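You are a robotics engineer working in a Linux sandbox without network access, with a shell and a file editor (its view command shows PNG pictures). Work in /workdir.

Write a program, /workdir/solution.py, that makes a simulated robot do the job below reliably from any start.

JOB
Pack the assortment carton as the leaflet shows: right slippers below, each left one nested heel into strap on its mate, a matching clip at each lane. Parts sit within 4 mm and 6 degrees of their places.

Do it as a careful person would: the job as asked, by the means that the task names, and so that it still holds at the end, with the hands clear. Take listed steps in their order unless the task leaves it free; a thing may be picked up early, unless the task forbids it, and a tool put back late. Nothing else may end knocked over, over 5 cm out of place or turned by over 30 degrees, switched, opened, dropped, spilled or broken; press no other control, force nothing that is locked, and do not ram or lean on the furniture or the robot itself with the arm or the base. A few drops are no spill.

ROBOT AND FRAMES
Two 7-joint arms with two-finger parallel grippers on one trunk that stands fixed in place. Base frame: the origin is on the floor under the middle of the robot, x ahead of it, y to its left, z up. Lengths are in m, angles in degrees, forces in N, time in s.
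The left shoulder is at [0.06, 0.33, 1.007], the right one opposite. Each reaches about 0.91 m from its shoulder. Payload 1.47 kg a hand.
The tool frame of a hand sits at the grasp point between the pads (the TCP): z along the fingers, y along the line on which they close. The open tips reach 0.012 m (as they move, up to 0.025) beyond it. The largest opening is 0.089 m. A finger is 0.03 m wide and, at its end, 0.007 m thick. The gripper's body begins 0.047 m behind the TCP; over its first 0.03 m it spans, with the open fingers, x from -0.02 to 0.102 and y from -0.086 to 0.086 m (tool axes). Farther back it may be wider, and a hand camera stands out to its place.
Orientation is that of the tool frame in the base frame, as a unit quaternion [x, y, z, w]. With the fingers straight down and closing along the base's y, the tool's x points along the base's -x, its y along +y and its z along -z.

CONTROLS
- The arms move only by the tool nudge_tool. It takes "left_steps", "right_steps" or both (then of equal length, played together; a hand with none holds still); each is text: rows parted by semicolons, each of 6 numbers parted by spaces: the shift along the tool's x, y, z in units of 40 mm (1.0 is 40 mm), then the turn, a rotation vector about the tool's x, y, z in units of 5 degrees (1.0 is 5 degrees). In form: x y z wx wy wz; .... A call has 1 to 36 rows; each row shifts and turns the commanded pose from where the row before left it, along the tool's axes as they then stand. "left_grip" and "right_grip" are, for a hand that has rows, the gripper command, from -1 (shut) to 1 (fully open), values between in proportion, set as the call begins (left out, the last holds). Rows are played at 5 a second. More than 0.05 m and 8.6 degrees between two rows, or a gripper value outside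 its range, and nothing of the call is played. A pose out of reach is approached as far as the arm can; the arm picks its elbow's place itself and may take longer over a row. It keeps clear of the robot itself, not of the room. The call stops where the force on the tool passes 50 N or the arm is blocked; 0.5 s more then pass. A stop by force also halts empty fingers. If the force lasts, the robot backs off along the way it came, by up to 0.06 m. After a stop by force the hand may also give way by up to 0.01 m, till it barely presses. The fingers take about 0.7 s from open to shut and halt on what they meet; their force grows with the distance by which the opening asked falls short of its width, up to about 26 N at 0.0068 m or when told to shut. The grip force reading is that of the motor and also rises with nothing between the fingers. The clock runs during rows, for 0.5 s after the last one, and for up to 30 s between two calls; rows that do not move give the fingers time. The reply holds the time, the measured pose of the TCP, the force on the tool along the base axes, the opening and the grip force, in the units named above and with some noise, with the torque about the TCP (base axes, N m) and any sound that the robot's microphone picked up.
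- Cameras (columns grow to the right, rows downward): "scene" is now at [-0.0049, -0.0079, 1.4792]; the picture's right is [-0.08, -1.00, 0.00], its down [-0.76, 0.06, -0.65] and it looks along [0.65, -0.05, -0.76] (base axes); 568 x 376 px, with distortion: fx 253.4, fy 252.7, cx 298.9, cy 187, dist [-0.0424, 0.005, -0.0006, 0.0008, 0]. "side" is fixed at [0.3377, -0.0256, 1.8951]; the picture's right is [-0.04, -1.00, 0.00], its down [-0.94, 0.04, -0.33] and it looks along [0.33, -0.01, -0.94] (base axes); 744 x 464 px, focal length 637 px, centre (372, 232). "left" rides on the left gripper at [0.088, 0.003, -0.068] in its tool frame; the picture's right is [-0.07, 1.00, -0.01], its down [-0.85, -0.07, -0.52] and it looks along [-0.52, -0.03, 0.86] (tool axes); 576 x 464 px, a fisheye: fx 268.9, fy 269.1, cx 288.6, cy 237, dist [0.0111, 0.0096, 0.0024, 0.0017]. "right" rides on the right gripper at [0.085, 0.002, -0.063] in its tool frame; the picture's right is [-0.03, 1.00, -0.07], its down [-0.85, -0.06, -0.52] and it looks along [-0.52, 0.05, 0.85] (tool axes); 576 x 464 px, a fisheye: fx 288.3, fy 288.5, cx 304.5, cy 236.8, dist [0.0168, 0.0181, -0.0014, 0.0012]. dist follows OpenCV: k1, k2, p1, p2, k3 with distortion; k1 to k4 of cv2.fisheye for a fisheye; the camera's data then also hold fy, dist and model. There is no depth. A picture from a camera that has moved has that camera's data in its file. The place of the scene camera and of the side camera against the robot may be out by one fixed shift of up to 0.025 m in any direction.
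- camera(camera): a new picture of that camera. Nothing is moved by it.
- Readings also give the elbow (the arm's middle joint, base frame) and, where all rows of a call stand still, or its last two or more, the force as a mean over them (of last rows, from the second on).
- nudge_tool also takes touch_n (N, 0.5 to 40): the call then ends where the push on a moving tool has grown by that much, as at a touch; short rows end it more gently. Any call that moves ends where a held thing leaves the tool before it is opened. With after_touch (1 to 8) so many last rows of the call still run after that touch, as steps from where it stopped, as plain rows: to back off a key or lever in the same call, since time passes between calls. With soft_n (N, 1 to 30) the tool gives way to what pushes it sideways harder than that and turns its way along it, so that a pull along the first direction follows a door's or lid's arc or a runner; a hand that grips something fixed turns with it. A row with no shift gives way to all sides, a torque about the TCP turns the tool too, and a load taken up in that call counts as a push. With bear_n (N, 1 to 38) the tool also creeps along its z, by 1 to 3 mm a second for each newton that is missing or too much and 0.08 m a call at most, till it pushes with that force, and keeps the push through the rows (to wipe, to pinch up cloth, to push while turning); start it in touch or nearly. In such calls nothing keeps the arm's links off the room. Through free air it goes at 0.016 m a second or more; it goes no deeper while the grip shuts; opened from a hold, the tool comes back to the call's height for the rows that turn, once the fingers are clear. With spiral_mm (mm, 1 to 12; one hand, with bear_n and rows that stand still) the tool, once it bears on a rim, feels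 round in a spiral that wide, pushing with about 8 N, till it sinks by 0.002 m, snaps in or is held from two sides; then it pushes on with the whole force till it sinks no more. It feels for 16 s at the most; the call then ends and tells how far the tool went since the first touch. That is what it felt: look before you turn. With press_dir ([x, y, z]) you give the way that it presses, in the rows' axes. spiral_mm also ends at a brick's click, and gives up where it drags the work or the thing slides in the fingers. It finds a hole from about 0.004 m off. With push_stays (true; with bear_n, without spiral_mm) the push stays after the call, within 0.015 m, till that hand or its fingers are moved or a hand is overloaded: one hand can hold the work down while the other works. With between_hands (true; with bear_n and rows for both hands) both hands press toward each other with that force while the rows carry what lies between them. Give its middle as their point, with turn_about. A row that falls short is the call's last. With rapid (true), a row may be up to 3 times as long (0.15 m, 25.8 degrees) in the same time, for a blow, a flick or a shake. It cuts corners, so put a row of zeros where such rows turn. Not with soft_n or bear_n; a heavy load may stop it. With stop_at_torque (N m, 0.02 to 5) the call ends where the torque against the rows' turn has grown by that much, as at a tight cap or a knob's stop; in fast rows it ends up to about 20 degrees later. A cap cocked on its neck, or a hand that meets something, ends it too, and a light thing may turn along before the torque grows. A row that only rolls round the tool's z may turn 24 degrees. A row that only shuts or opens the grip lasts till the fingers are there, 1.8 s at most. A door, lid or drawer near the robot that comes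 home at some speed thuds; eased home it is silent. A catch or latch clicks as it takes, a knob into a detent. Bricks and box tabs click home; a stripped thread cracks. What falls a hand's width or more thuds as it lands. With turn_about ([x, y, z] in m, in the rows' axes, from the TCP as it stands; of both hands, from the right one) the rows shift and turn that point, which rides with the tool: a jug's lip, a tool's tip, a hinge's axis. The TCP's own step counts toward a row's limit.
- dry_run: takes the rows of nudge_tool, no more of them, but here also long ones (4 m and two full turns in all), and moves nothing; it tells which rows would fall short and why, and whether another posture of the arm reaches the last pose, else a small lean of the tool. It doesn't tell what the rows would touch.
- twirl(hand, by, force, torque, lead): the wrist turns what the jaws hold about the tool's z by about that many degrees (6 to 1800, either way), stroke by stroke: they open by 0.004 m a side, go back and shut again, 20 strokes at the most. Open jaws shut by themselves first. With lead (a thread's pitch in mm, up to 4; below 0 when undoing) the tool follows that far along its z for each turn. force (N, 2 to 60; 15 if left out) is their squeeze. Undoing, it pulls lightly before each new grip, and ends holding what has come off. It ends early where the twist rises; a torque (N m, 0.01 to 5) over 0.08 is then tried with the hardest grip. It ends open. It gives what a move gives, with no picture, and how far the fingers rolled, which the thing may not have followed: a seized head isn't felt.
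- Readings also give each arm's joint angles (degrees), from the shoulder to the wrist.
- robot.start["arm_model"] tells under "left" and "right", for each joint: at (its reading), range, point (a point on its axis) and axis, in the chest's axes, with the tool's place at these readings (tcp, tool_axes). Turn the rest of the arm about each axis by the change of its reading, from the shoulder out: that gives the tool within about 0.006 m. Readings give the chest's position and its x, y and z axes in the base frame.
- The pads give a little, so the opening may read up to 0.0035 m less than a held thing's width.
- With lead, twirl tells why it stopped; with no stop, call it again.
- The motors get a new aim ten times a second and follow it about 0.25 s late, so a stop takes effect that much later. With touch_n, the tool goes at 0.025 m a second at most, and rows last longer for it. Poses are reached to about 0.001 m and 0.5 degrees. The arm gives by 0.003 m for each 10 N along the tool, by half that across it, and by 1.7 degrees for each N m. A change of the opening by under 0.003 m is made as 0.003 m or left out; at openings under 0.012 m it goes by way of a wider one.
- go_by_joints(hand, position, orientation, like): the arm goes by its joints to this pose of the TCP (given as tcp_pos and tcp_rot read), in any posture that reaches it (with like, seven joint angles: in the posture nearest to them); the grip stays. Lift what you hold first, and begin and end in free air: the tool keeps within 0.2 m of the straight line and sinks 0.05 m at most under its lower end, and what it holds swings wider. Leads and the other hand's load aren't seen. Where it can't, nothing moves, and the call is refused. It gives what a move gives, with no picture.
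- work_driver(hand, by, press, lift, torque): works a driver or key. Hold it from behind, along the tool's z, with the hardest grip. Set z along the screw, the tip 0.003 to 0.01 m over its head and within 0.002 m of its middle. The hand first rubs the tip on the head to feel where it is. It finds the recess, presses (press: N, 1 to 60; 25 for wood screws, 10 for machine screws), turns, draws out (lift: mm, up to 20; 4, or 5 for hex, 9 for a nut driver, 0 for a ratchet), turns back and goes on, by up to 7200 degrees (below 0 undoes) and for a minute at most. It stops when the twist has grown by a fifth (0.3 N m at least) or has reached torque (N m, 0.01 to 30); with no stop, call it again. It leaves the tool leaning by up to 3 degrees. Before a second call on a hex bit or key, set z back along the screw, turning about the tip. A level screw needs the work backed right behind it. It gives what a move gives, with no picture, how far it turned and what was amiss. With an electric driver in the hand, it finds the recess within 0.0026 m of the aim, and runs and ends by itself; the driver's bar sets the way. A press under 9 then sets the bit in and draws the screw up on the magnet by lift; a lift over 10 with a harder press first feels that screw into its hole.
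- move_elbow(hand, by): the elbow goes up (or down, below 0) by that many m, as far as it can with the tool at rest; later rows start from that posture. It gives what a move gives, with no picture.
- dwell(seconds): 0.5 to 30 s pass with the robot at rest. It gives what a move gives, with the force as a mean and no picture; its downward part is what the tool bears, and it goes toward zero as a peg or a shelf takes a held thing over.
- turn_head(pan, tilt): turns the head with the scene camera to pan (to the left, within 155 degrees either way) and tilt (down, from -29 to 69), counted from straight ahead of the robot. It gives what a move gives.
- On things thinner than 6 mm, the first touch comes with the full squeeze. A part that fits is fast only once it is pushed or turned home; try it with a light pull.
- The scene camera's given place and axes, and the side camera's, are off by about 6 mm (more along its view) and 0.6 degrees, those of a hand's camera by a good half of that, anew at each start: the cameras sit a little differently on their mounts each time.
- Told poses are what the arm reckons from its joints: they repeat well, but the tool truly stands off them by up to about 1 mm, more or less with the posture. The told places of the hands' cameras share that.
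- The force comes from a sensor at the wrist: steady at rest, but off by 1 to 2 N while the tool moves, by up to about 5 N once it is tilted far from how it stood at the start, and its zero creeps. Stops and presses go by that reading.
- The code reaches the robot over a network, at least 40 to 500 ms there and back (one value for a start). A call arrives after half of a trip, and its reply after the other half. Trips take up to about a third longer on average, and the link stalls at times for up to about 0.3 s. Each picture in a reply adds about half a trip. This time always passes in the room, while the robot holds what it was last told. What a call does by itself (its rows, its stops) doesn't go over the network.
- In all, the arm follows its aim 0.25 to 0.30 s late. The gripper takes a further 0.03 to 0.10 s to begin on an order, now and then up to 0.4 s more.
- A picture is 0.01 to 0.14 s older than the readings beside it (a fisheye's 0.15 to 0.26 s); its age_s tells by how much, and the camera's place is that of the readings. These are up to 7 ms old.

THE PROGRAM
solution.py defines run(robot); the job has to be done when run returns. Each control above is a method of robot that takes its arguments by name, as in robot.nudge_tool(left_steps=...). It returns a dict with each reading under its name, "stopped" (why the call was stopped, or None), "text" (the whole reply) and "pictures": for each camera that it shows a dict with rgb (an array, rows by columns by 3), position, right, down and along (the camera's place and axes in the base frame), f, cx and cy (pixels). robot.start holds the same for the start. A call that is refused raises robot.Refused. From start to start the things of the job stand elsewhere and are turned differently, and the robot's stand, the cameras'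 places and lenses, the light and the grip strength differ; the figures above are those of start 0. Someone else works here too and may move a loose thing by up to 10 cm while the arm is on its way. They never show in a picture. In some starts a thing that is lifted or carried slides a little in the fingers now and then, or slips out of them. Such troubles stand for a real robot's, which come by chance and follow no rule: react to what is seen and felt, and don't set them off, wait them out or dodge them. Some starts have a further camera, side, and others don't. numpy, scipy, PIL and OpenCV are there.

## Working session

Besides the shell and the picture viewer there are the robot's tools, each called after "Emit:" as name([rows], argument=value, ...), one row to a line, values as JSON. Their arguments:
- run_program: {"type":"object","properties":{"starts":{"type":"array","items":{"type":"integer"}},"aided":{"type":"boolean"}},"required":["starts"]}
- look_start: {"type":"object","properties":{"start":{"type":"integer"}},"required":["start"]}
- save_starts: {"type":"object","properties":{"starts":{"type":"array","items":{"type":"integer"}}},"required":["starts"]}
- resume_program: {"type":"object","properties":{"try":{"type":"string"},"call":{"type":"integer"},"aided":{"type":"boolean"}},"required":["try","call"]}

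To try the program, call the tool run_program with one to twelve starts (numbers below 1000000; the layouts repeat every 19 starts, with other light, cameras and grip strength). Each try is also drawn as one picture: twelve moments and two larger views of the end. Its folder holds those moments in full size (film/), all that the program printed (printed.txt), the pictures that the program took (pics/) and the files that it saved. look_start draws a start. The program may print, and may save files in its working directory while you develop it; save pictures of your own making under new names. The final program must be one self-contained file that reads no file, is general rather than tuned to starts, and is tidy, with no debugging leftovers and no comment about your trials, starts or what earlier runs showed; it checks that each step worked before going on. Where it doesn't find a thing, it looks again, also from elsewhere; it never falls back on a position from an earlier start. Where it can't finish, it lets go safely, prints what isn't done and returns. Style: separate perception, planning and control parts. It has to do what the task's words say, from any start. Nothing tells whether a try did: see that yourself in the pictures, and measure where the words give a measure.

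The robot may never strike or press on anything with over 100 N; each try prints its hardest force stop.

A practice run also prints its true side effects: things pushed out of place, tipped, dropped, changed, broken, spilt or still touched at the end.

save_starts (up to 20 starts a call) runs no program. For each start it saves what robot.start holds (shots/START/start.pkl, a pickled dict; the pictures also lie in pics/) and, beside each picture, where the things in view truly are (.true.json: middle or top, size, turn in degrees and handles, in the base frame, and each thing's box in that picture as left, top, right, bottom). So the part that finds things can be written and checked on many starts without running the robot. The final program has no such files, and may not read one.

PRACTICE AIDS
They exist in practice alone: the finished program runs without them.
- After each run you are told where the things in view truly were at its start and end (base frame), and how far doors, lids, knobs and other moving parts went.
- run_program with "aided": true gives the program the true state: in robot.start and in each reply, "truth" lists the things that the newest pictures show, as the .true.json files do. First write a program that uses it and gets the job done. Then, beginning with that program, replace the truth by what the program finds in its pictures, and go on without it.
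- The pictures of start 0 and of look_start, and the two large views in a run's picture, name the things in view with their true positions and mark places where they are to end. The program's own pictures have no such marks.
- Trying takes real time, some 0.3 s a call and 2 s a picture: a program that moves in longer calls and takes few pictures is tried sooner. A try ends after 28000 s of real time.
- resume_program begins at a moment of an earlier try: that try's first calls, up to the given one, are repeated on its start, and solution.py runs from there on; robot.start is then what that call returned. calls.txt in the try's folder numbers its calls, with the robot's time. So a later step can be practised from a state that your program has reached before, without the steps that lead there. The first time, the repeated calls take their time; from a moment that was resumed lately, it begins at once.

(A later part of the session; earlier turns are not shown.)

```bash
cd /workdir && cat src/10_geometry.py src/15_shapes.py src/20_view.py
```

```text
"""Packs the assortment carton: end pieces, dividers, right slippers, left slippers, clips.

Lengths are in mm and angles in degrees; only View and Arm deal in the robot's metres.
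The parts' measures are those of a set of scale 1. The set's true scale is taken from the carton.
"""
import collections
import copy
import functools
import itertools

import cv2
import numpy as np
from scipy.interpolate import CubicSpline
from scipy.optimize import linear_sum_assignment
from scipy.spatial.transform import Rotation

# ======================================================================================================
# Geometry
# ======================================================================================================

X, Y, Z = np.eye(3)


def vec(*values):
    return np.array(values, float)


def unit(v):
    return v / (np.linalg.norm(v, axis=-1, keepdims=True) + 1e-12)


def wrap(angle, period=360):
    return (angle + period / 2) % period - period / 2


def sin(angle):
    return np.sin(np.radians(angle))


def cos(angle):
    return np.cos(np.radians(angle))


def bearing(v):
    return np.degrees(np.arctan2(v[1], v[0]))


def turn(rotation_vector):
    return cv2.Rodrigues(np.radians(rotation_vector))[0]


def angle_of(R):
    return np.degrees(np.arccos(np.clip((np.trace(R) - 1) / 2, -1, 1)))


class Pose:
    """A rigid frame. `a @ b` chains two frames, `a(points)` maps points out of the frame."""

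    def __init__(self, p=(0, 0, 0), R=None, yaw=0):
        self.p = np.array(p, float)
        self.R = turn(Z * yaw) if R is None else R

    def __matmul__(self, other):
        return Pose(self(other.p), self.R @ other.R)

    def __call__(self, points):
        return np.asarray(points, float) @ self.R.T + self.p

    @property
    def inverse(self):
        return Pose(-self.p @ self.R, self.R.T)

    @property
    def yaw(self):
        return bearing(self.R[:, 0])

    @property
    def tilt(self):
        return np.degrees(np.arccos(np.clip(self.R[2, 2], -1, 1)))

    def shifted(self, by):
        return Pose(self.p + by, self.R)

    def turned(self, rotation_vector, about=None):
        R, about = turn(rotation_vector), self.p if about is None else about
        return Pose(about + R @ (self.p - about), R @ self.R)


class Box:
    def __init__(self, pose, low, high):
        self.pose, self.low, self.high = pose, vec(*low), vec(*high)

    def distance(self, points):
        """Signed distance of each point: below zero inside the box."""
        local = self.pose.inverse(points)
        out = np.maximum(self.low - local, local - self.high)
        return np.linalg.norm(np.maximum(out, 0), axis=-1) + np.minimum(out.max(-1), 0)

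    def hides(self, eye, points, margin):
        """Whether the box, grown by the margin, stands between the eye and each point."""
        inward = self.pose.inverse
        origin = inward(eye)
        ray = inward(points) - origin + 1e-9
        a, b = (self.low - margin - origin) / ray, (self.high + margin - origin) / ray
        return np.maximum(np.minimum(a, b).max(-1), 0) < np.minimum(np.maximum(a, b).min(-1), 1)


def hand_rotation(heading, lean=(0, 0)):
    """The hand with its camera side toward `heading`, the fingers leaning off the vertical toward (x, y)."""
    return turn(vec(lean[1], -lean[0], 0)) @ turn(Z * heading) @ np.diag([1.0, -1.0, -1.0])


def heading_and_lean(R):
    lean = unit(R[:2, 2]) * np.degrees(np.arccos(np.clip(-R[2, 2], -1, 1)))
    return bearing(turn(vec(-lean[1], lean[0], 0)) @ R[:, 0]), lean


def finger_reach(opening):
    """How far the fingertips stand beyond the TCP at this opening."""
    return np.sqrt(55.0 ** 2 - (opening / 2 - 9) ** 2) - 30.07


def at_tips(point, R, opening):
    """The TCP pose that puts the middle between the fingertips on the point."""
    return Pose(point - R[:, 2] * finger_reach(opening), R)


class Trouble(Exception):
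    """A step did not go as planned."""


class Missing(Trouble):
    """A part has gone astray, and is likely near one of the spots."""

    def __init__(self, message, *spots):
        super().__init__(message)
        self.spots = spots


# ======================================================================================================
# The parts
# ======================================================================================================

CARTON_SIZE, WALL, FLOOR = vec(280.1, 297.6, 68.5), 3.3, 4.0
END_PIECE_SIZE, GROOVE = vec(290.0, 15.3, 46.0), 9.3
DIVIDER_SIZE = vec(260.0, 3.0, 57.0)
SLIPPER_SIZE, FOOTBED = vec(61.0, 154.0, 46.0), 14.0
CLIP_SIZE = vec(32.0, 10.0, 25.0)
LANE_PITCH = 73.4
RACK_FLOOR = 5.0
STRAP_REAR, STRAP_MIDDLE, STRAP_LENGTH = 3.4, 29.7, 52.5
NEST = 21.0  # a nested slipper's underside, on the rim of its mate's sole

# A right slipper with its toe toward +y: the sole's outline, its wall as (inset, height at the heel, height at
# the toe), and the strap's arches at the rear, in the middle and at the front.
SOLE = ((0.1, -77.4), (16.6, -72.2), (24.7, -54.4), (26.0, -25.2), (29.4, 4.7), (29.9, 34.9),
        (24.0, 58.2), (11.0, 71.8), (-3.1, 75.3), (-18.2, 70.5), (-27.9, 55.6), (-30.3, 29.7),
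        (-27.6, 0.2), (-23.7, -28.0), (-24.7, -54.5), (-16.7, -72.5))
SOLE_WALL = ((4.8, 0.4, 2.4), (0.2, 2.9, 4.1), (0.0, 14.1, 11.5), (0.5, 17.2, 15.3))
STRAP = (((-27.3, -3.8, 18.2), (-25.0, 2.9, 34.7), (-14.2, 4.7, 43.6), (-0.1, 5.5, 45.5),
          (13.6, 4.9, 43.1), (24.1, 3.6, 34.4), (28.1, -4.3, 18.6)),
         ((-29.6, 30.0, 17.0), (-25.4, 29.8, 27.6), (-13.6, 29.6, 34.8), (-0.1, 29.8, 37.5),
          (12.7, 29.4, 33.5), (24.0, 30.0, 27.3), (29.0, 30.0, 16.8)),
         ((-26.5, 57.8, 15.9), (-22.3, 55.5, 23.3), (-11.9, 53.9, 27.3), (0.0, 52.6, 28.0),
          (11.0, 51.7, 26.6), (21.5, 50.8, 22.5), (25.9, 51.0, 16.2)))


def dotted(line, spacing=3.0):
    """Evenly spaced points along a polyline, with its direction at each."""
    line = np.asarray(line, float)
    steps = np.diff(line, axis=0)
    length = np.r_[0, np.cumsum(np.linalg.norm(steps, axis=1))]
    count = max(1, int(length[-1] / spacing))
    at = (np.arange(count) + 0.5) * length[-1] / count
    index = np.searchsorted(length, at) - 1
    directions = unit(steps[index])
    return line[index] + directions * (at - length[index])[:, None], directions


def closed(loop):
    return np.concatenate([loop, loop[:1]])


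def corners(size):
    return np.array(list(itertools.product((-0.5, 0.5), (-0.5, 0.5), (0, 1)))) * size


def top_loop(size):
    """The top face's edge, anticlockwise."""
    return closed(vec((-0.5, -0.5, 1), (0.5, -0.5, 1), (0.5, 0.5, 1), (-0.5, 0.5, 1)) * size)


class Shape:
    """The edges by which a thing is seen. Its origin is the middle of its underside.

    plan: level loops that are searched for. If `lit`, they bound a top face that is lighter than what is beside it.
    solids: convex point sets whose joint silhouette shows. creases: (line, direction from which it shows).
    """

    def __init__(self, size, plan, lit=False, solids=(), creases=(), period=180, spacing=3.0):
        self.size, self.lit, self.solids, self.period, self.spacing = size, lit, solids, period, spacing
        self.plan = [np.concatenate(part) for part in zip(*(dotted(loop, spacing) for loop in plan))]
        self.creases = [dotted(line, spacing) + (facing,) for line, facing in creases]

    def squashed(self, share):
        """The shape as it looks when the fingers squeeze its strap to that share of its length."""
        def squash(points):
            return points + (share - 1) * Y * (points - STRAP_MIDDLE)
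        shape = copy.copy(self)
        shape.solids = [squash(points) for points in self.solids]
        shape.creases = [(squash(points), *rest) for points, *rest in self.creases]
        return shape

    def edges(self, eye):
        """Points, directions and `lit` marks of the edges that show from the eye."""
        found = [self.plan] if self.lit and eye[2] > self.size[2] else []
        lit_count = sum(len(points) for points, _ in found)
        for points, directions, facing in self.creases:
            shown = (eye - points) @ facing > 0
            found.append((points[shown], directions[shown]))
        forward = unit(Z * self.size[2] / 2 - eye)
        across = np.linalg.svd(forward[None])[2][1:]

        def flat(points):
            return ((points - eye) @ across.T / ((points - eye) @ forward)[:, None]).astype(np.float32)

        rims = [closed(solid[cv2.convexHull(flat(solid), returnPoints=False)[:, 0]]) for solid in self.solids]
        for rim in rims:
            points, directions = dotted(rim, self.spacing)
            shown = points[:, 2] < self.size[2] + (-2 if lit_count else 2)
            for other in (flat(r) for r in rims if r is not rim):
                inward = unit(np.diff(other, axis=0))[:, ::-1] * (-1, 1)
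                shown &= ((flat(points)[:, None] - other[:-1]) * inward).sum(-1).min(1) < 0
            found.append((points[shown], directions[shown]))
        points, directions = (np.concatenate(part) for part in zip(*found))
        return points, directions, np.arange(len(points)) < lit_count


def end_piece_shape():
    """Its three grooves face -y."""
    loop, (_, thickness, height) = top_loop(END_PIECE_SIZE), END_PIECE_SIZE
    notches = [(k * LANE_PITCH + dx * GROOVE, dy * GROOVE - thickness / 2, height)
               for k in (-1, 0, 1) for dx, dy in ((-0.5, 0), (-0.5, 1), (0.5, 1), (0.5, 0))]
    return Shape(END_PIECE_SIZE, [np.r_[loop[:1], notches, loop[1:]]], True, [corners(END_PIECE_SIZE)], period=360)


def slipper_shape(mirror):
    curve = CubicSpline(np.arange(len(SOLE) + 1), closed(vec(*SOLE)), bc_type='periodic')
    at = np.arange(0, len(SOLE), 0.25)
    outline, inward = curve(at), unit(curve(at, 1))[:, ::-1] * (-1, 1)
    flip = vec(mirror, 1, 1)
    rings = [np.c_[outline + inward * inset, np.interp(outline[:, 1], (-77, 77), heights)] * flip
             for inset, *heights in SOLE_WALL]
    rear, middle, front = (CubicSpline(np.arange(7), arch)(np.linspace(0, 6, 19)) * flip for arch in STRAP)
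    creases = [(rear[3:-3], vec(0, 1, 0.2)), (rear[3:-3] * (0.92, 1, 0.94), vec(0, -1, -0.2)),
               (front[3:-3], vec(0, -1, 0.2)), (front[3:-3] * (0.94, 1, 0.92), vec(0, 1, -0.2))]
    return Shape(SLIPPER_SIZE, [closed(rings[2])], False, [np.concatenate(rings), np.r_[rear, middle, front]],
                 creases, period=360)


def plain_block(size):
    return Shape(size, [top_loop(size)], False, [corners(size)], [(top_loop(size), Z)], spacing=1.5)


CARTON = Shape(CARTON_SIZE, [top_loop(CARTON_SIZE), top_loop(CARTON_SIZE - 2 * WALL * (X + Y))[::-1]], True,
               spacing=6.0)
END_PIECE = end_piece_shape()
DIVIDER = Shape(DIVIDER_SIZE, [top_loop(DIVIDER_SIZE)], True, [corners(DIVIDER_SIZE)])
SLIPPERS = RIGHT_SLIPPER, LEFT_SLIPPER = slipper_shape(1), slipper_shape(-1)
CLIP = plain_block(CLIP_SIZE)


class Thing:
    """A shape at a pose, with how well it matched the pictures (0 to 1)."""

    def __init__(self, shape, pose, scale, match=0.0):
        self.shape, self.pose, self.scale, self.match = shape, pose, scale, match
        self.lane = None

    def at(self, *point):
        """A point given in the measures of a set of scale 1."""
        return self.pose(vec(*point) * self.scale)

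    @property
    def middle(self):
        return self.at(0, 0, self.shape.size[2] / 2)

    def moved(self, pose):
        thing = copy.copy(self)
        thing.pose = pose
        return thing

    def box(self, low=None, high=None):
        if low is None:
            low, high = corners(self.shape.size)[[0, -1]]
        return Box(self.pose, vec(*low) * self.scale, vec(*high) * self.scale)

    def boxes(self):
        """The room that it takes up."""
        if self.shape is CARTON:
            x, y, z = corners(CARTON_SIZE)[-1]
            return [self.box((-x, -y, 0), (WALL - x, y, z)), self.box((x - WALL, -y, 0), (x, y, z)),
                    self.box((-x, -y, 0), (x, WALL - y, z)), self.box((-x, y - WALL, 0), (x, y, z))]
        if self.shape in SLIPPERS:
            return [self.box((-27, -75, 0), (27, 75, 17)), self.box((-29, 0, 0), (29, 55, 30)),
                    self.box((-21, 4, 0), (21, 32, 45))]
        return [self.box()]


# ======================================================================================================
# Perception
# ======================================================================================================

SEEN = 0.45                     # the least match at which a thing counts as seen
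PRINT_SHIFT = vec(-0.03, 0.04)  # the tint of a thing against that of its print on the leaflet's warm paper


class View:
    """One picture of a hand's fisheye camera, with the pose and opening of the hand that took it."""

    def __init__(self, picture, hand, opening):
        axes = np.array([picture['right'], picture['down'], picture['along']], float).T
        self.told = Pose(1000 * vec(*picture['position']), Rotation.from_matrix(axes).as_matrix())
        self.pose, self.hand, self.opening = self.told, hand, opening
        self.cast = np.zeros(2)
        self.focal = vec(picture['f'], picture['fy'])
        self.centre = vec(picture['cx'], picture['cy']) - 0.5
        self.lens = np.r_[picture['dist'][3::-1], 1.0]
        self.image = cv2.GaussianBlur(np.asarray(picture['rgb'], np.float32), (0, 0), 0.6)

    def corrected(self, mount_error):
        view = copy.copy(self)
        view.pose = self.told @ mount_error
        return view

    def project(self, points):
        q = (points - self.pose.p) @ self.pose.R
        radius = np.hypot(q[..., 0], q[..., 1]) + 1e-9
        angle = np.arctan2(radius, q[..., 2])
        return q[..., :2] * (angle * np.polyval(self.lens, angle ** 2) / radius)[..., None] * self.focal + self.centre

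    def sample(self, pixels, how=cv2.INTER_LINEAR):
        grid = pixels.astype(np.float32).reshape(-1, pixels.shape[-2], 2)
        return cv2.remap(self.image, grid, None, how, borderMode=cv2.BORDER_REPLICATE).reshape(*pixels.shape[:-1], 3)

    def shows(self, points, screens=()):
        """Whether each point is in the picture, hidden neither by the hand nor by one of the boxes."""
        pixels = self.project(points)
        size = vec(*self.image.shape[1::-1])
        seen = np.all((pixels > 6) & (pixels < size - 7), -1) & (np.linalg.norm(pixels - size / 2, axis=-1) < 300)
        for box in hand_boxes(self.hand, self.opening) + list(screens):
            seen &= ~box.hides(self.pose.p, points, 1.0)
        return seen


def hand_boxes(hand, opening):
    """Fingers, knuckles, links and palm of a hand."""
    tip, inner = finger_reach(opening), opening / 2
    boxes = [Box(hand, (-32, -54, -130), (32, 54, -45))]
    for side in (Pose(), Pose(yaw=180)):
        boxes += [Box(hand @ side, (-15, inner, tip - 42), (15, inner + 7, tip)),
                  Box(hand @ side, (-8, inner, tip - 42), (8, inner + 13, tip - 5)),
                  Box(hand @ side, (-17, inner, tip - 54), (17, inner + 19, tip - 36)),
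                  Box(hand @ side, (-17, 0, -50), (17, inner + 46, tip - 50))]
    return boxes
```

```bash
cd /workdir && cat src/25_fit.py src/30_find.py
```

```text
def freedom(shift=(0, 0, 0), turns=(0, 0, 0), percent=0, mount_shift=0, mount_turn=0):
    """The spreads of what a fit may change, along the thing's axes. The last is the blur that widens light faces."""
    return np.r_[shift, turns, percent, [mount_shift] * 3, [mount_turn] * 3, 0.2]


ON_LEVEL = freedom((20, 20, 0.1), (0, 0, 10))
ANY_POSE = freedom((20, 20, 10), (10, 10, 10))
HELD_BY_STRAP = freedom((2, 1, 1), (3, 0.3, 2))
HELD_BY_FACES = freedom((3, 0.3, 1), (0, 0.3, 0.3))
ANY_SIZE = freedom((20, 20, 20), (0, 0, 10), 5)
WITH_MOUNT = freedom((20, 20, 20), (0, 0, 10), 5, 4, 0.6)
MOUNT_ONLY = freedom(mount_shift=4, mount_turn=0.6)


def nearest_edges(view, points, directions, lit, reach):
    """Looks across each projected edge point for the best edge within `reach` pixels.

    Returns the normals in the picture, the edges' offsets along them and the edges' strengths (0 to 1).
    """
    pixels = view.project(points)
    along = unit(view.project(points + directions) - pixels)
    normals = along[:, ::-1] * (1, -1)
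    offsets = np.arange(-reach - 1, reach + 1.1, 0.5)
    lines = pixels[:, None] + offsets[:, None] * normals[:, None]
    colours = view.sample(np.stack([lines + k * along[:, None] for k in (-1, 0, 1)]), cv2.INTER_CUBIC).mean(0)
    change = colours[:, 2:] - colours[:, :-2]
    hue_change = change - change.mean(-1, keepdims=True)
    slope = np.where(lit[:, None], change @ vec(1.6, 0.6, -0.8), np.linalg.norm(change + 1.5 * hue_change, axis=-1))
    slope /= 1 + colours.mean((1, 2))[:, None] / 100
    before, here, after, offsets = slope[:, :-2], slope[:, 1:-1], slope[:, 2:], offsets[2:-2]
    peaks = np.where((here > before) & (here >= after), np.maximum(here, 0), 0)
    best = np.arange(len(points)), np.argmax(peaks * np.exp(-0.7 * (offsets / reach) ** 2), axis=1)
    fraction = (before[best] - after[best]) / np.minimum(before[best] - 2 * here[best] + after[best], -1e-6)
    return normals, offsets[best[1]] + 0.25 * np.clip(fraction, -1, 1), peaks[best] ** 2 / (peaks[best] ** 2 + 16)


def edge_evidence(thing, view, screens, reach):
    points, directions, lit = thing.shape.edges(thing.pose.inverse(view.pose.p) / thing.scale)
    placed = thing.pose(points * thing.scale)
    seen = view.shows(placed, screens)
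    if seen.sum() < 5:
        return None
    placed, directions, lit = placed[seen], directions[seen] @ thing.pose.R.T, lit[seen]
    return (placed, lit) + nearest_edges(view, placed, directions, lit, reach)


def match_of(thing, views, screens=()):
    """The share of the thing's visible edges that the pictures confirm."""
    votes = [np.zeros(10)]
    for view in views:
        evidence = edge_evidence(thing, view, screens, 3)
        if evidence:
            points, _, _, offsets, strengths = evidence
            tolerance = np.hypot(0.6, 0.5 * view.focal[0] / np.linalg.norm(points - view.pose.p, axis=1))
            votes.append(strengths * np.exp(-0.5 * (offsets / tolerance) ** 2))
    return np.concatenate(votes).mean()


def fit(thing, views, spread, screens=(), reaches=(6, 4, 3, 2, 2)):
    """Moves the thing until its edges lie on those of the pictures.

    Returns the thing and the views; these have changed if the spread lets the camera's mount change.
    """
    free = np.flatnonzero(spread)
    total = np.zeros(len(free))
    thing, views = copy.copy(thing), [copy.copy(view) for view in views]
    for reach in reaches:
        rows, errors, weights = [], [], []
        pivot, axes = thing.middle, thing.pose.R
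        for view in views:
            evidence = edge_evidence(thing, view, screens, reach)
            if not evidence:
                continue
            points, lit, normals, offsets, strengths = evidence
            gain = ((view.project(points + 0.1 * np.eye(3)[:, None]) - view.project(points)) * normals).sum(-1).T * 10
            rows.append(np.c_[gain @ axes, np.radians(np.cross(points - pivot, gain)) @ axes,
                              ((points - pivot) * gain).sum(1) / 100, -gain @ view.pose.R,
                              -np.radians(np.cross(points - view.pose.p, gain)) @ view.pose.R, lit][:, free])
            errors.append(offsets)
            weights.append(strengths)
        if not rows:
            break
        rows, errors, weights = np.concatenate(rows), np.concatenate(errors), np.concatenate(weights)
        step = np.zeros(len(free))
        for width in reach * vec(0.8, 0.5, 0.3, 0.2, 0.2):
            weighted = rows.T * weights / (1 + ((errors - rows @ step) / width) ** 2) ** 2
            step = np.linalg.solve(weighted @ rows + np.diag(spread[free] ** -2.0),
                                   weighted @ errors - total / spread[free] ** 2)
        total[:-1] += step[:-1]
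        change = np.zeros(len(spread))
        change[free] = step
        thing.pose = thing.pose.shifted((thing.pose.p - pivot) * change[6] / 100)
        thing.pose = thing.pose.turned(axes @ change[3:6], pivot).shifted(axes @ change[:3])
        thing.scale *= 1 + change[6] / 100
        for view in views:
            view.pose = view.pose @ Pose(change[7:10], turn(change[10:13]))
    thing.match = match_of(thing, views, screens)
    return thing, views


class Chart:
    """A level grid over a stretch of the table, on which the pictures' edges are laid over each other."""

    def __init__(self, views, low, high, height, cell):
        self.low, self.cell, self.height = vec(*low), cell, height
        x, y = np.meshgrid(*(np.arange(a, b, cell) for a, b in zip(low, high)), indexing='ij')
        points = np.stack([x, y, np.full_like(x, height)], -1)
        edges, count = 0, 0.3
        for view in views:
            seen = cv2.resize(view.shows(points[::4, ::4]).astype(np.float32), x.shape[::-1])[..., None] > 0.99
            picture = cv2.GaussianBlur(view.sample(view.project(points)), (0, 0), 0.6)
            gain = 1 / (1 + picture.mean(-1, keepdims=True) / 100)
            gx, gy = (g * gain for g in np.gradient(picture + 1.5 * (picture - picture.mean(-1, keepdims=True)),
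                                                    axis=(0, 1)))
            energy = (gx ** 2 + gy ** 2).sum(-1, keepdims=True) + 80
            light = np.stack([gx[..., 0], gy[..., 0]], -1)
            edges = edges + seen * np.dstack([np.dstack([(gx ** 2 - gy ** 2).sum(-1), 2 * (gx * gy).sum(-1)]) / energy,
                                              light / np.sqrt((light ** 2).sum(-1, keepdims=True) + 30)])
            count = count + seen
        self.edges = (edges / count).astype(np.float32)

    def search(self, shape, scale, count, blur, yaws=None):
        """The places where the shape's plan fits best."""
        points, directions = shape.plan
        radius = np.linalg.norm(points[:, :2], axis=1).max() * scale
        if yaws is None:
            yaws = np.arange(0, shape.period, min(10, np.degrees(1.6 * max(blur, self.cell) / radius)))
        layers = cv2.split(cv2.GaussianBlur(self.edges, (0, 0), blur / self.cell))[2 * shape.lit:][:2]
        half = int(radius / self.cell) + 2
        best, best_yaw = np.full(layers[0].shape, -1, np.float32), np.zeros(layers[0].shape)
        for yaw in yaws:
            R = turn(Z * yaw)
            cells, (dx, dy, _) = (points @ R.T)[:, :2] * scale / self.cell + half, R @ directions.T
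            score = 0
            for layer, weights in zip(layers, (-dy, dx) if shape.lit else (dy ** 2 - dx ** 2, -2 * dx * dy)):
                kernel = np.zeros((2 * half + 1,) * 2, np.float32)
                for corner in itertools.product((0, 1), repeat=2):
                    near = cells.astype(int) + corner
                    np.add.at(kernel, tuple(near.T), weights * (1 - abs(near - cells)).prod(1) / len(points))
                score = score + cv2.filter2D(layer, -1, kernel, borderType=cv2.BORDER_CONSTANT)
            best_yaw[score > best] = yaw
            best = np.maximum(best, score)
        peaks = np.argwhere((best == cv2.dilate(best, np.ones((7, 7)))) & (best > 0.05))
        peaks = peaks[np.argsort(-best[tuple(peaks.T)])[:count]]
        return [Thing(shape, Pose(np.r_[self.low + peak * self.cell, self.height - points[0, 2] * scale],
                                  yaw=best_yaw[tuple(peak)]), scale, best[tuple(peak)]) for peak in peaks]


def best_of(things):
    return max(things, key=lambda thing: thing.match, default=None)


def find_carton(views):
    """The carton, of unknown size and at an unknown height, and the error in the mount of the views' camera."""
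    guesses = []
    for rim in np.arange(770, 845, 8):
        chart = Chart(views, (420, -380), (1000, 330), rim, 3.0)
        for scale in (0.94, 0.97, 1.0, 1.03, 1.06):
            guesses += chart.search(plain_block(CARTON_SIZE), scale, 2, 3.0, np.arange(-16, 17, 2))
    fits = []
    for guess in sorted(guesses, key=lambda thing: -thing.match)[:8]:
        carton, _ = fit(Thing(CARTON, guess.pose, guess.scale), views, ANY_SIZE, reaches=(6, 5))
        fits.append(fit(carton, views, WITH_MOUNT, reaches=(5, 4, 3, 3, 2, 2)))
    carton, views = max(fits, key=lambda found: found[0].match)
    return carton, views[0].told.inverse @ views[0].pose


def overlap(a, b):
    """Whether two things would stand in each other."""
    core = np.array([a.at(*(t * a.shape.size * (a.shape.size == a.shape.size.max())) + Z * a.shape.size[2] / 4)
                     for t in np.linspace(-0.4, 0.4, 17)])
    return any(box.distance(core).min() < min(a.shape.size) / 4 + 2 for box in b.boxes())


def slid_into_place(thing, views, screens):
    """A long thin thing matches nearly as well when it is off along its length, so all such places are tried."""
    places = [thing.moved(thing.pose @ Pose(X * by)) for by in range(-100, 101, 8)]
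    ranked = sorted(places, key=lambda place: -match_of(place, views, screens))
    return best_of(fit(place, views, ON_LEVEL, screens)[0] for place in [thing] + ranked[:2])


def find_things(shapes, views, low, high, floors, scale, others, tries):
    """Things of these shapes that stand upright on one of the floor heights between `low` and `high`, best first."""
    shape, guesses, fits = shapes[0], [], []
    cell = 1.5 if shape is CLIP else 2.0 if shape.lit else 3.0
    margin = shape.size.max() * 0.55
    screens = [box for thing in others for box in thing.boxes()]
    for floor in floors:
        chart = Chart(views, vec(*low) - margin, vec(*high) + margin, floor + shape.plan[0][0, 2] * scale, cell)
        guesses += chart.search(shape, scale, 12 * tries, cell * 0.8)
    kept = []
    for guess in sorted(guesses, key=lambda thing: -thing.match):
        if len(kept) < tries and not any(overlap(guess, thing) for thing in others + kept):
            kept.append(guess)
    for guess in kept:
        poses = [Pose(np.r_[guess.pose.p[:2], floor], yaw=guess.pose.yaw + yaw)
                 for yaw in range(0, shape.period, 180) for floor in floors]
        thing = best_of(fit(Thing(kind, pose, scale), views, ON_LEVEL, screens)[0] for kind in shapes for pose in poses)
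        fits.append(slid_into_place(thing, views, screens) if shape is DIVIDER and thing.match > 0.3 else thing)
    found = []
    for thing in sorted(fits, key=lambda thing: -thing.match):
        if not any(overlap(thing, other) for other in others + found):
            found.append(thing)
    return found


def tint(colours):
    """The median colour without its brightness: the logarithms of red and of blue against green."""
    logs = np.log(np.reshape(colours, (-1, 3)) + 4)
    return np.median(logs[:, ::2] - logs[:, 1:2], axis=0)


def tints_of(thing, views, screens=()):
    """The tint of the thing's upper side in each view that shows it."""
    height = {CARTON: FLOOR, RIGHT_SLIPPER: FOOTBED, LEFT_SLIPPER: FOOTBED}.get(thing.shape, thing.shape.size[2])
    spots = np.array([thing.at(*(thing.shape.size[:2] * share), height)
                      for share in itertools.product(np.linspace(-0.2, 0.2, 7), repeat=2)])
    shown = [(view, spots[view.shows(spots, screens)]) for view in views]
    return np.array([tint(view.sample(view.project(points))) - view.cast
                     for view, points in shown if len(points) > 15]).reshape(-1, 2)


def read_leaflet(view):
    """Finds the leaflet's picture of the packed carton from above.

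    Returns the lanes' tints from left to right and the rays to the picture's corners, or None.
    """
    u, v = np.meshgrid(np.linspace(-1.2, 1.2, 720), np.linspace(-0.9, 0.9, 540))
    rays = np.dstack([u, v, np.ones_like(u)]) @ view.pose.R.T
    picture = view.sample(view.project(view.pose.p + rays))
    light = picture.min(-1)
    best, best_contrast = None, 0.25
    for share in (0.85, 0.7, 0.55):
        ink = cv2.morphologyEx((light < share * np.percentile(light, 92)).astype(np.uint8), cv2.MORPH_OPEN,
                               np.ones((5, 5)))
        for contour in cv2.findContours(ink, cv2.RETR_LIST, cv2.CHAIN_APPROX_SIMPLE)[0]:
            quad = np.float32([contour[np.argmax(contour[:, 0] @ way), 0]
                               for way in ((-1, -1), (1, -1), (1, 1), (-1, 1))])
            area = cv2.contourArea(quad)
            if area < 1500 or abs(cv2.contourArea(contour) / area - 1) > 0.12:
                continue
            warp = cv2.getPerspectiveTransform(quad, np.float32([(0, 0), (100, 0), (100, 100), (0, 100)]))
            panel = cv2.warpPerspective(picture, warp, (100, 100))
            lanes = np.stack([panel[:, middle - 4:middle + 4] for middle in (13, 38, 62, 87)])
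            profile = np.log(lanes.mean((2, 3)) + 4)
            straps = np.maximum(profile[:, 23:31].mean(1), profile[:, 69:77].mean(1))
            contrast = (profile[:, 40:60].mean(1) - straps).min()
            tints = np.array([tint(lane[40:60]) for lane in lanes]) - view.cast
            distinct = min(np.linalg.norm(a - b) for a, b in itertools.combinations(tints, 2)) > 0.08
            if distinct and contrast > best_contrast:
                best, best_contrast = (tints, unit(rays[tuple(quad.astype(int).T[::-1])])), contrast
    return best


def leaflet_box(eyes, corner_rays):
    """The room that the leaflet takes up, from where its lower right picture is seen to be."""
    across = np.eye(3) - np.einsum('vci,vcj->vcij', corner_rays, corner_rays)
    a, b, c, d = np.linalg.solve(across.sum(0), np.einsum('vcij,vj->ci', across, eyes)[..., None])[..., 0]
    right = unit((b + c - a - d) * (1, 1, 0))
    normal = unit(np.cross(right, a + b - c - d))
    pose = Pose((a + b + c + d) / 4, np.c_[right, np.cross(normal, right), normal])
    return Box(pose, (-390, -75, -12), (68, 270, 2))


def refit(thing, views, spread, screens, shifts):
    """Fits from several starting points, for a thing that may have shifted."""
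    starts = [thing.moved(thing.pose.shifted(by)) for by in shifts]
    return best_of(fit(start, views, spread, screens)[0] for start in starts)


def unlevelled(thing, views, screens):
    """The thing with its height and tilt set free, if it matches clearly better so."""
    free, _ = fit(thing, views, ANY_POSE, screens, (10, 8, 6, 4, 3, 2, 2))
    return free if free.match > thing.match + 0.07 else thing


def fit_held(thing, view):
    """The thing in the fingers, where it is seen to be."""
    if thing.shape not in SLIPPERS:
        return fit(thing, [view], HELD_BY_FACES, reaches=(12, 8, 6, 4, 3, 2))[0]
    fits = []
    for extra in (0, -0.015, 0.015):
        shape = thing.shape.squashed(min(1, view.opening / thing.scale / STRAP_LENGTH) + extra)
        fits.append(fit(Thing(shape, thing.pose, thing.scale), [view], HELD_BY_STRAP, reaches=(12, 8, 6, 4, 3, 2))[0])
    best = unlevelled(best_of(fits), [view], ())
    found = thing.moved(best.pose)
    found.match = best.match
    return found


def around(radius):
    return [vec(0, 0, 0)] + [radius * vec(cos(a), sin(a), 0) for a in range(0, 360, 60)]


class Bench:
    """What is known of the carton, the leaflet and the parts."""

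    def __init__(self, carton):
        self.carton, self.scale, self.table = carton, carton.scale, carton.pose.p[2]
        self.parts, self.leaflet, self.lane_tints = [], None, None

    def boxes(self, *but):
        return [box for thing in [self.carton] + self.parts if thing not in but for box in thing.boxes()]

    def local(self, point):
        """The point in the carton's frame, in the measures of a set of scale 1."""
        return self.carton.pose.inverse(point) / self.scale

    def area_of(self, thing):
        """0 in the carton, 1 to its left, -1 to its right."""
        where = self.local(thing.pose.p)[:2]
        return 0 if np.all(abs(where) < CARTON_SIZE[:2] / 2 + 4) else int(np.sign(where[1]))

    def take_leaflet(self, views):
        """Takes the lanes' colours from the leaflet, if two of the views agree on them."""
        reads = [(view.pose.p,) + read for view, read in zip(views, map(read_leaflet, views)) if read]
        for (eye_a, tints_a, rays_a), (eye_b, tints_b, rays_b) in itertools.combinations(reads, 2):
            if abs(tints_a - tints_b).max() < 0.08:
                self.lane_tints = (tints_a + tints_b) / 2
                self.leaflet = leaflet_box(np.array([eye_a, eye_b]), np.array([rays_a, rays_b]))
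                return True
        return False

    def lane_by_colour(self, thing, views, screens):
        """The lane whose colour the thing has, or None. Things are a little paler than their print."""
        tints = tints_of(thing, views, screens)
        if not len(tints):
            return None
        middle = self.lane_tints.mean(0)
        misses = np.linalg.norm(middle + 0.75 * (self.lane_tints - middle) + PRINT_SHIFT - np.median(tints, 0), axis=1)
        return int(np.argmin(misses)) if misses.min() < 0.22 else None

    def take_stock(self, views, area, low, high):
        """Replaces what is known of the parts in an area beside the carton by what the views show."""
        found = [thing for thing in self.parts if self.area_of(thing) != area]
        for shapes, floors, tries in (((END_PIECE,), [0], 4), ((DIVIDER,), [0, RACK_FLOOR], 5), (SLIPPERS, [0], 8),
                                      ((CLIP,), [0], 10)):
            others = [self.carton] + found
            screens = [box for thing in others for box in thing.boxes()]
            floors = self.table + self.scale * vec(*floors)
            for thing in find_things(shapes, views, low, high, floors, self.scale, others, tries):
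                if self.area_of(thing) != area or not self.plausible(thing):
                    continue
                if not thing.shape.lit:
                    thing.lane = self.lane_by_colour(thing, views, screens)
                if thing.shape.lit or thing.lane is not None:
                    found.append(thing)
        self.parts = sorted_out(found)

    def track_carton(self, views, radius=0):
        """Follows the carton, which has some play between its brackets, with all that is in it."""
        inside = [thing for thing in self.parts if self.area_of(thing) == 0]
        shifts = around(radius) if radius else [vec(0, 0, 0)]
        carton = refit(self.carton, views, ON_LEVEL, self.boxes(self.carton), shifts)
        note('carton', '%.2f' % carton.match, carton.pose.p - self.carton.pose.p, '%.2f' % (carton.pose.yaw - self.carton.pose.yaw))  #dev
        if carton.match > SEEN and np.linalg.norm(carton.pose.p - self.carton.pose.p) < 2 * radius + 3:
            for thing in inside:
                thing.pose = carton.pose @ self.carton.pose.inverse @ thing.pose
            self.carton.pose = carton.pose

    def track(self, part, views, radius=3):
        """Follows a part that should be about where it was. Returns whether it was found there."""
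        screens = self.boxes(part)
        found = refit(part, views, ON_LEVEL, screens, around(radius))
        if part.shape is DIVIDER and self.area_of(part):
            found = slid_into_place(found, views, screens)
        if len(views) > 1:
            found = unlevelled(found, views, screens)
        note('track', name(part), '%.2f' % found.match, (found.middle - part.middle) @ part.pose.R, 't%.0f' % found.pose.tilt, versus(found, *views[::-1]))  #dev
        if found.match < SEEN:
            return False
        part.pose, part.match = found.pose, found.match
        return True

    def recover(self, place, views, spot):
        """Searches round the spot for a part of the kind that the place takes. Returns whether one was found."""
        shape, screens, found = place.shape, self.boxes(), []
        floors = [0, RACK_FLOOR] if shape is DIVIDER else [0]
        if np.all(abs(self.local(spot)[:2]) < 220):
            floors += [FLOOR] + [NEST, 41, FLOOR + DIVIDER_SIZE[2]] * (shape in SLIPPERS)
        for floor in floors:
            for thing in find_things((shape,), views, spot[:2] - 130, spot[:2] + 130, [self.table + floor * self.scale],
                                     self.scale, self.parts, 4):
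                if not shape.lit:
                    thing = unlevelled(thing, views, screens)
                    thing.lane = self.lane_by_colour(thing, views, screens)
                if place.takes(thing) and self.plausible(thing):
                    found.append(thing)
        note('recover', *['%s %.2f %s t%.0f %s' % (name(t), t.match, t.pose.p.round(), t.pose.tilt, versus(t, *views)) for t in found])  #dev
        self.parts += [best_of(found)] if found else []
        return bool(found)

    def plausible(self, thing):
        """Whether the thing is well seen, and not one of the brackets at the carton's corners."""
        beyond_corner = abs(self.local(thing.pose.p))[:2] - CARTON_SIZE[:2] / 2
        return thing.match > SEEN and not (thing.shape is CLIP and -40 < beyond_corner.min() < beyond_corner.max() < 15)


def sorted_out(things):
    """Keeps the best matches of as many things as a set has."""
    kept = []
    for thing in sorted(things, key=lambda thing: -thing.match):
        alike = sum(other.shape is thing.shape and other.lane == thing.lane for other in kept)
        if alike < {END_PIECE: 2, DIVIDER: 3}.get(thing.shape, 1):
            kept.append(thing)
    return kept
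```

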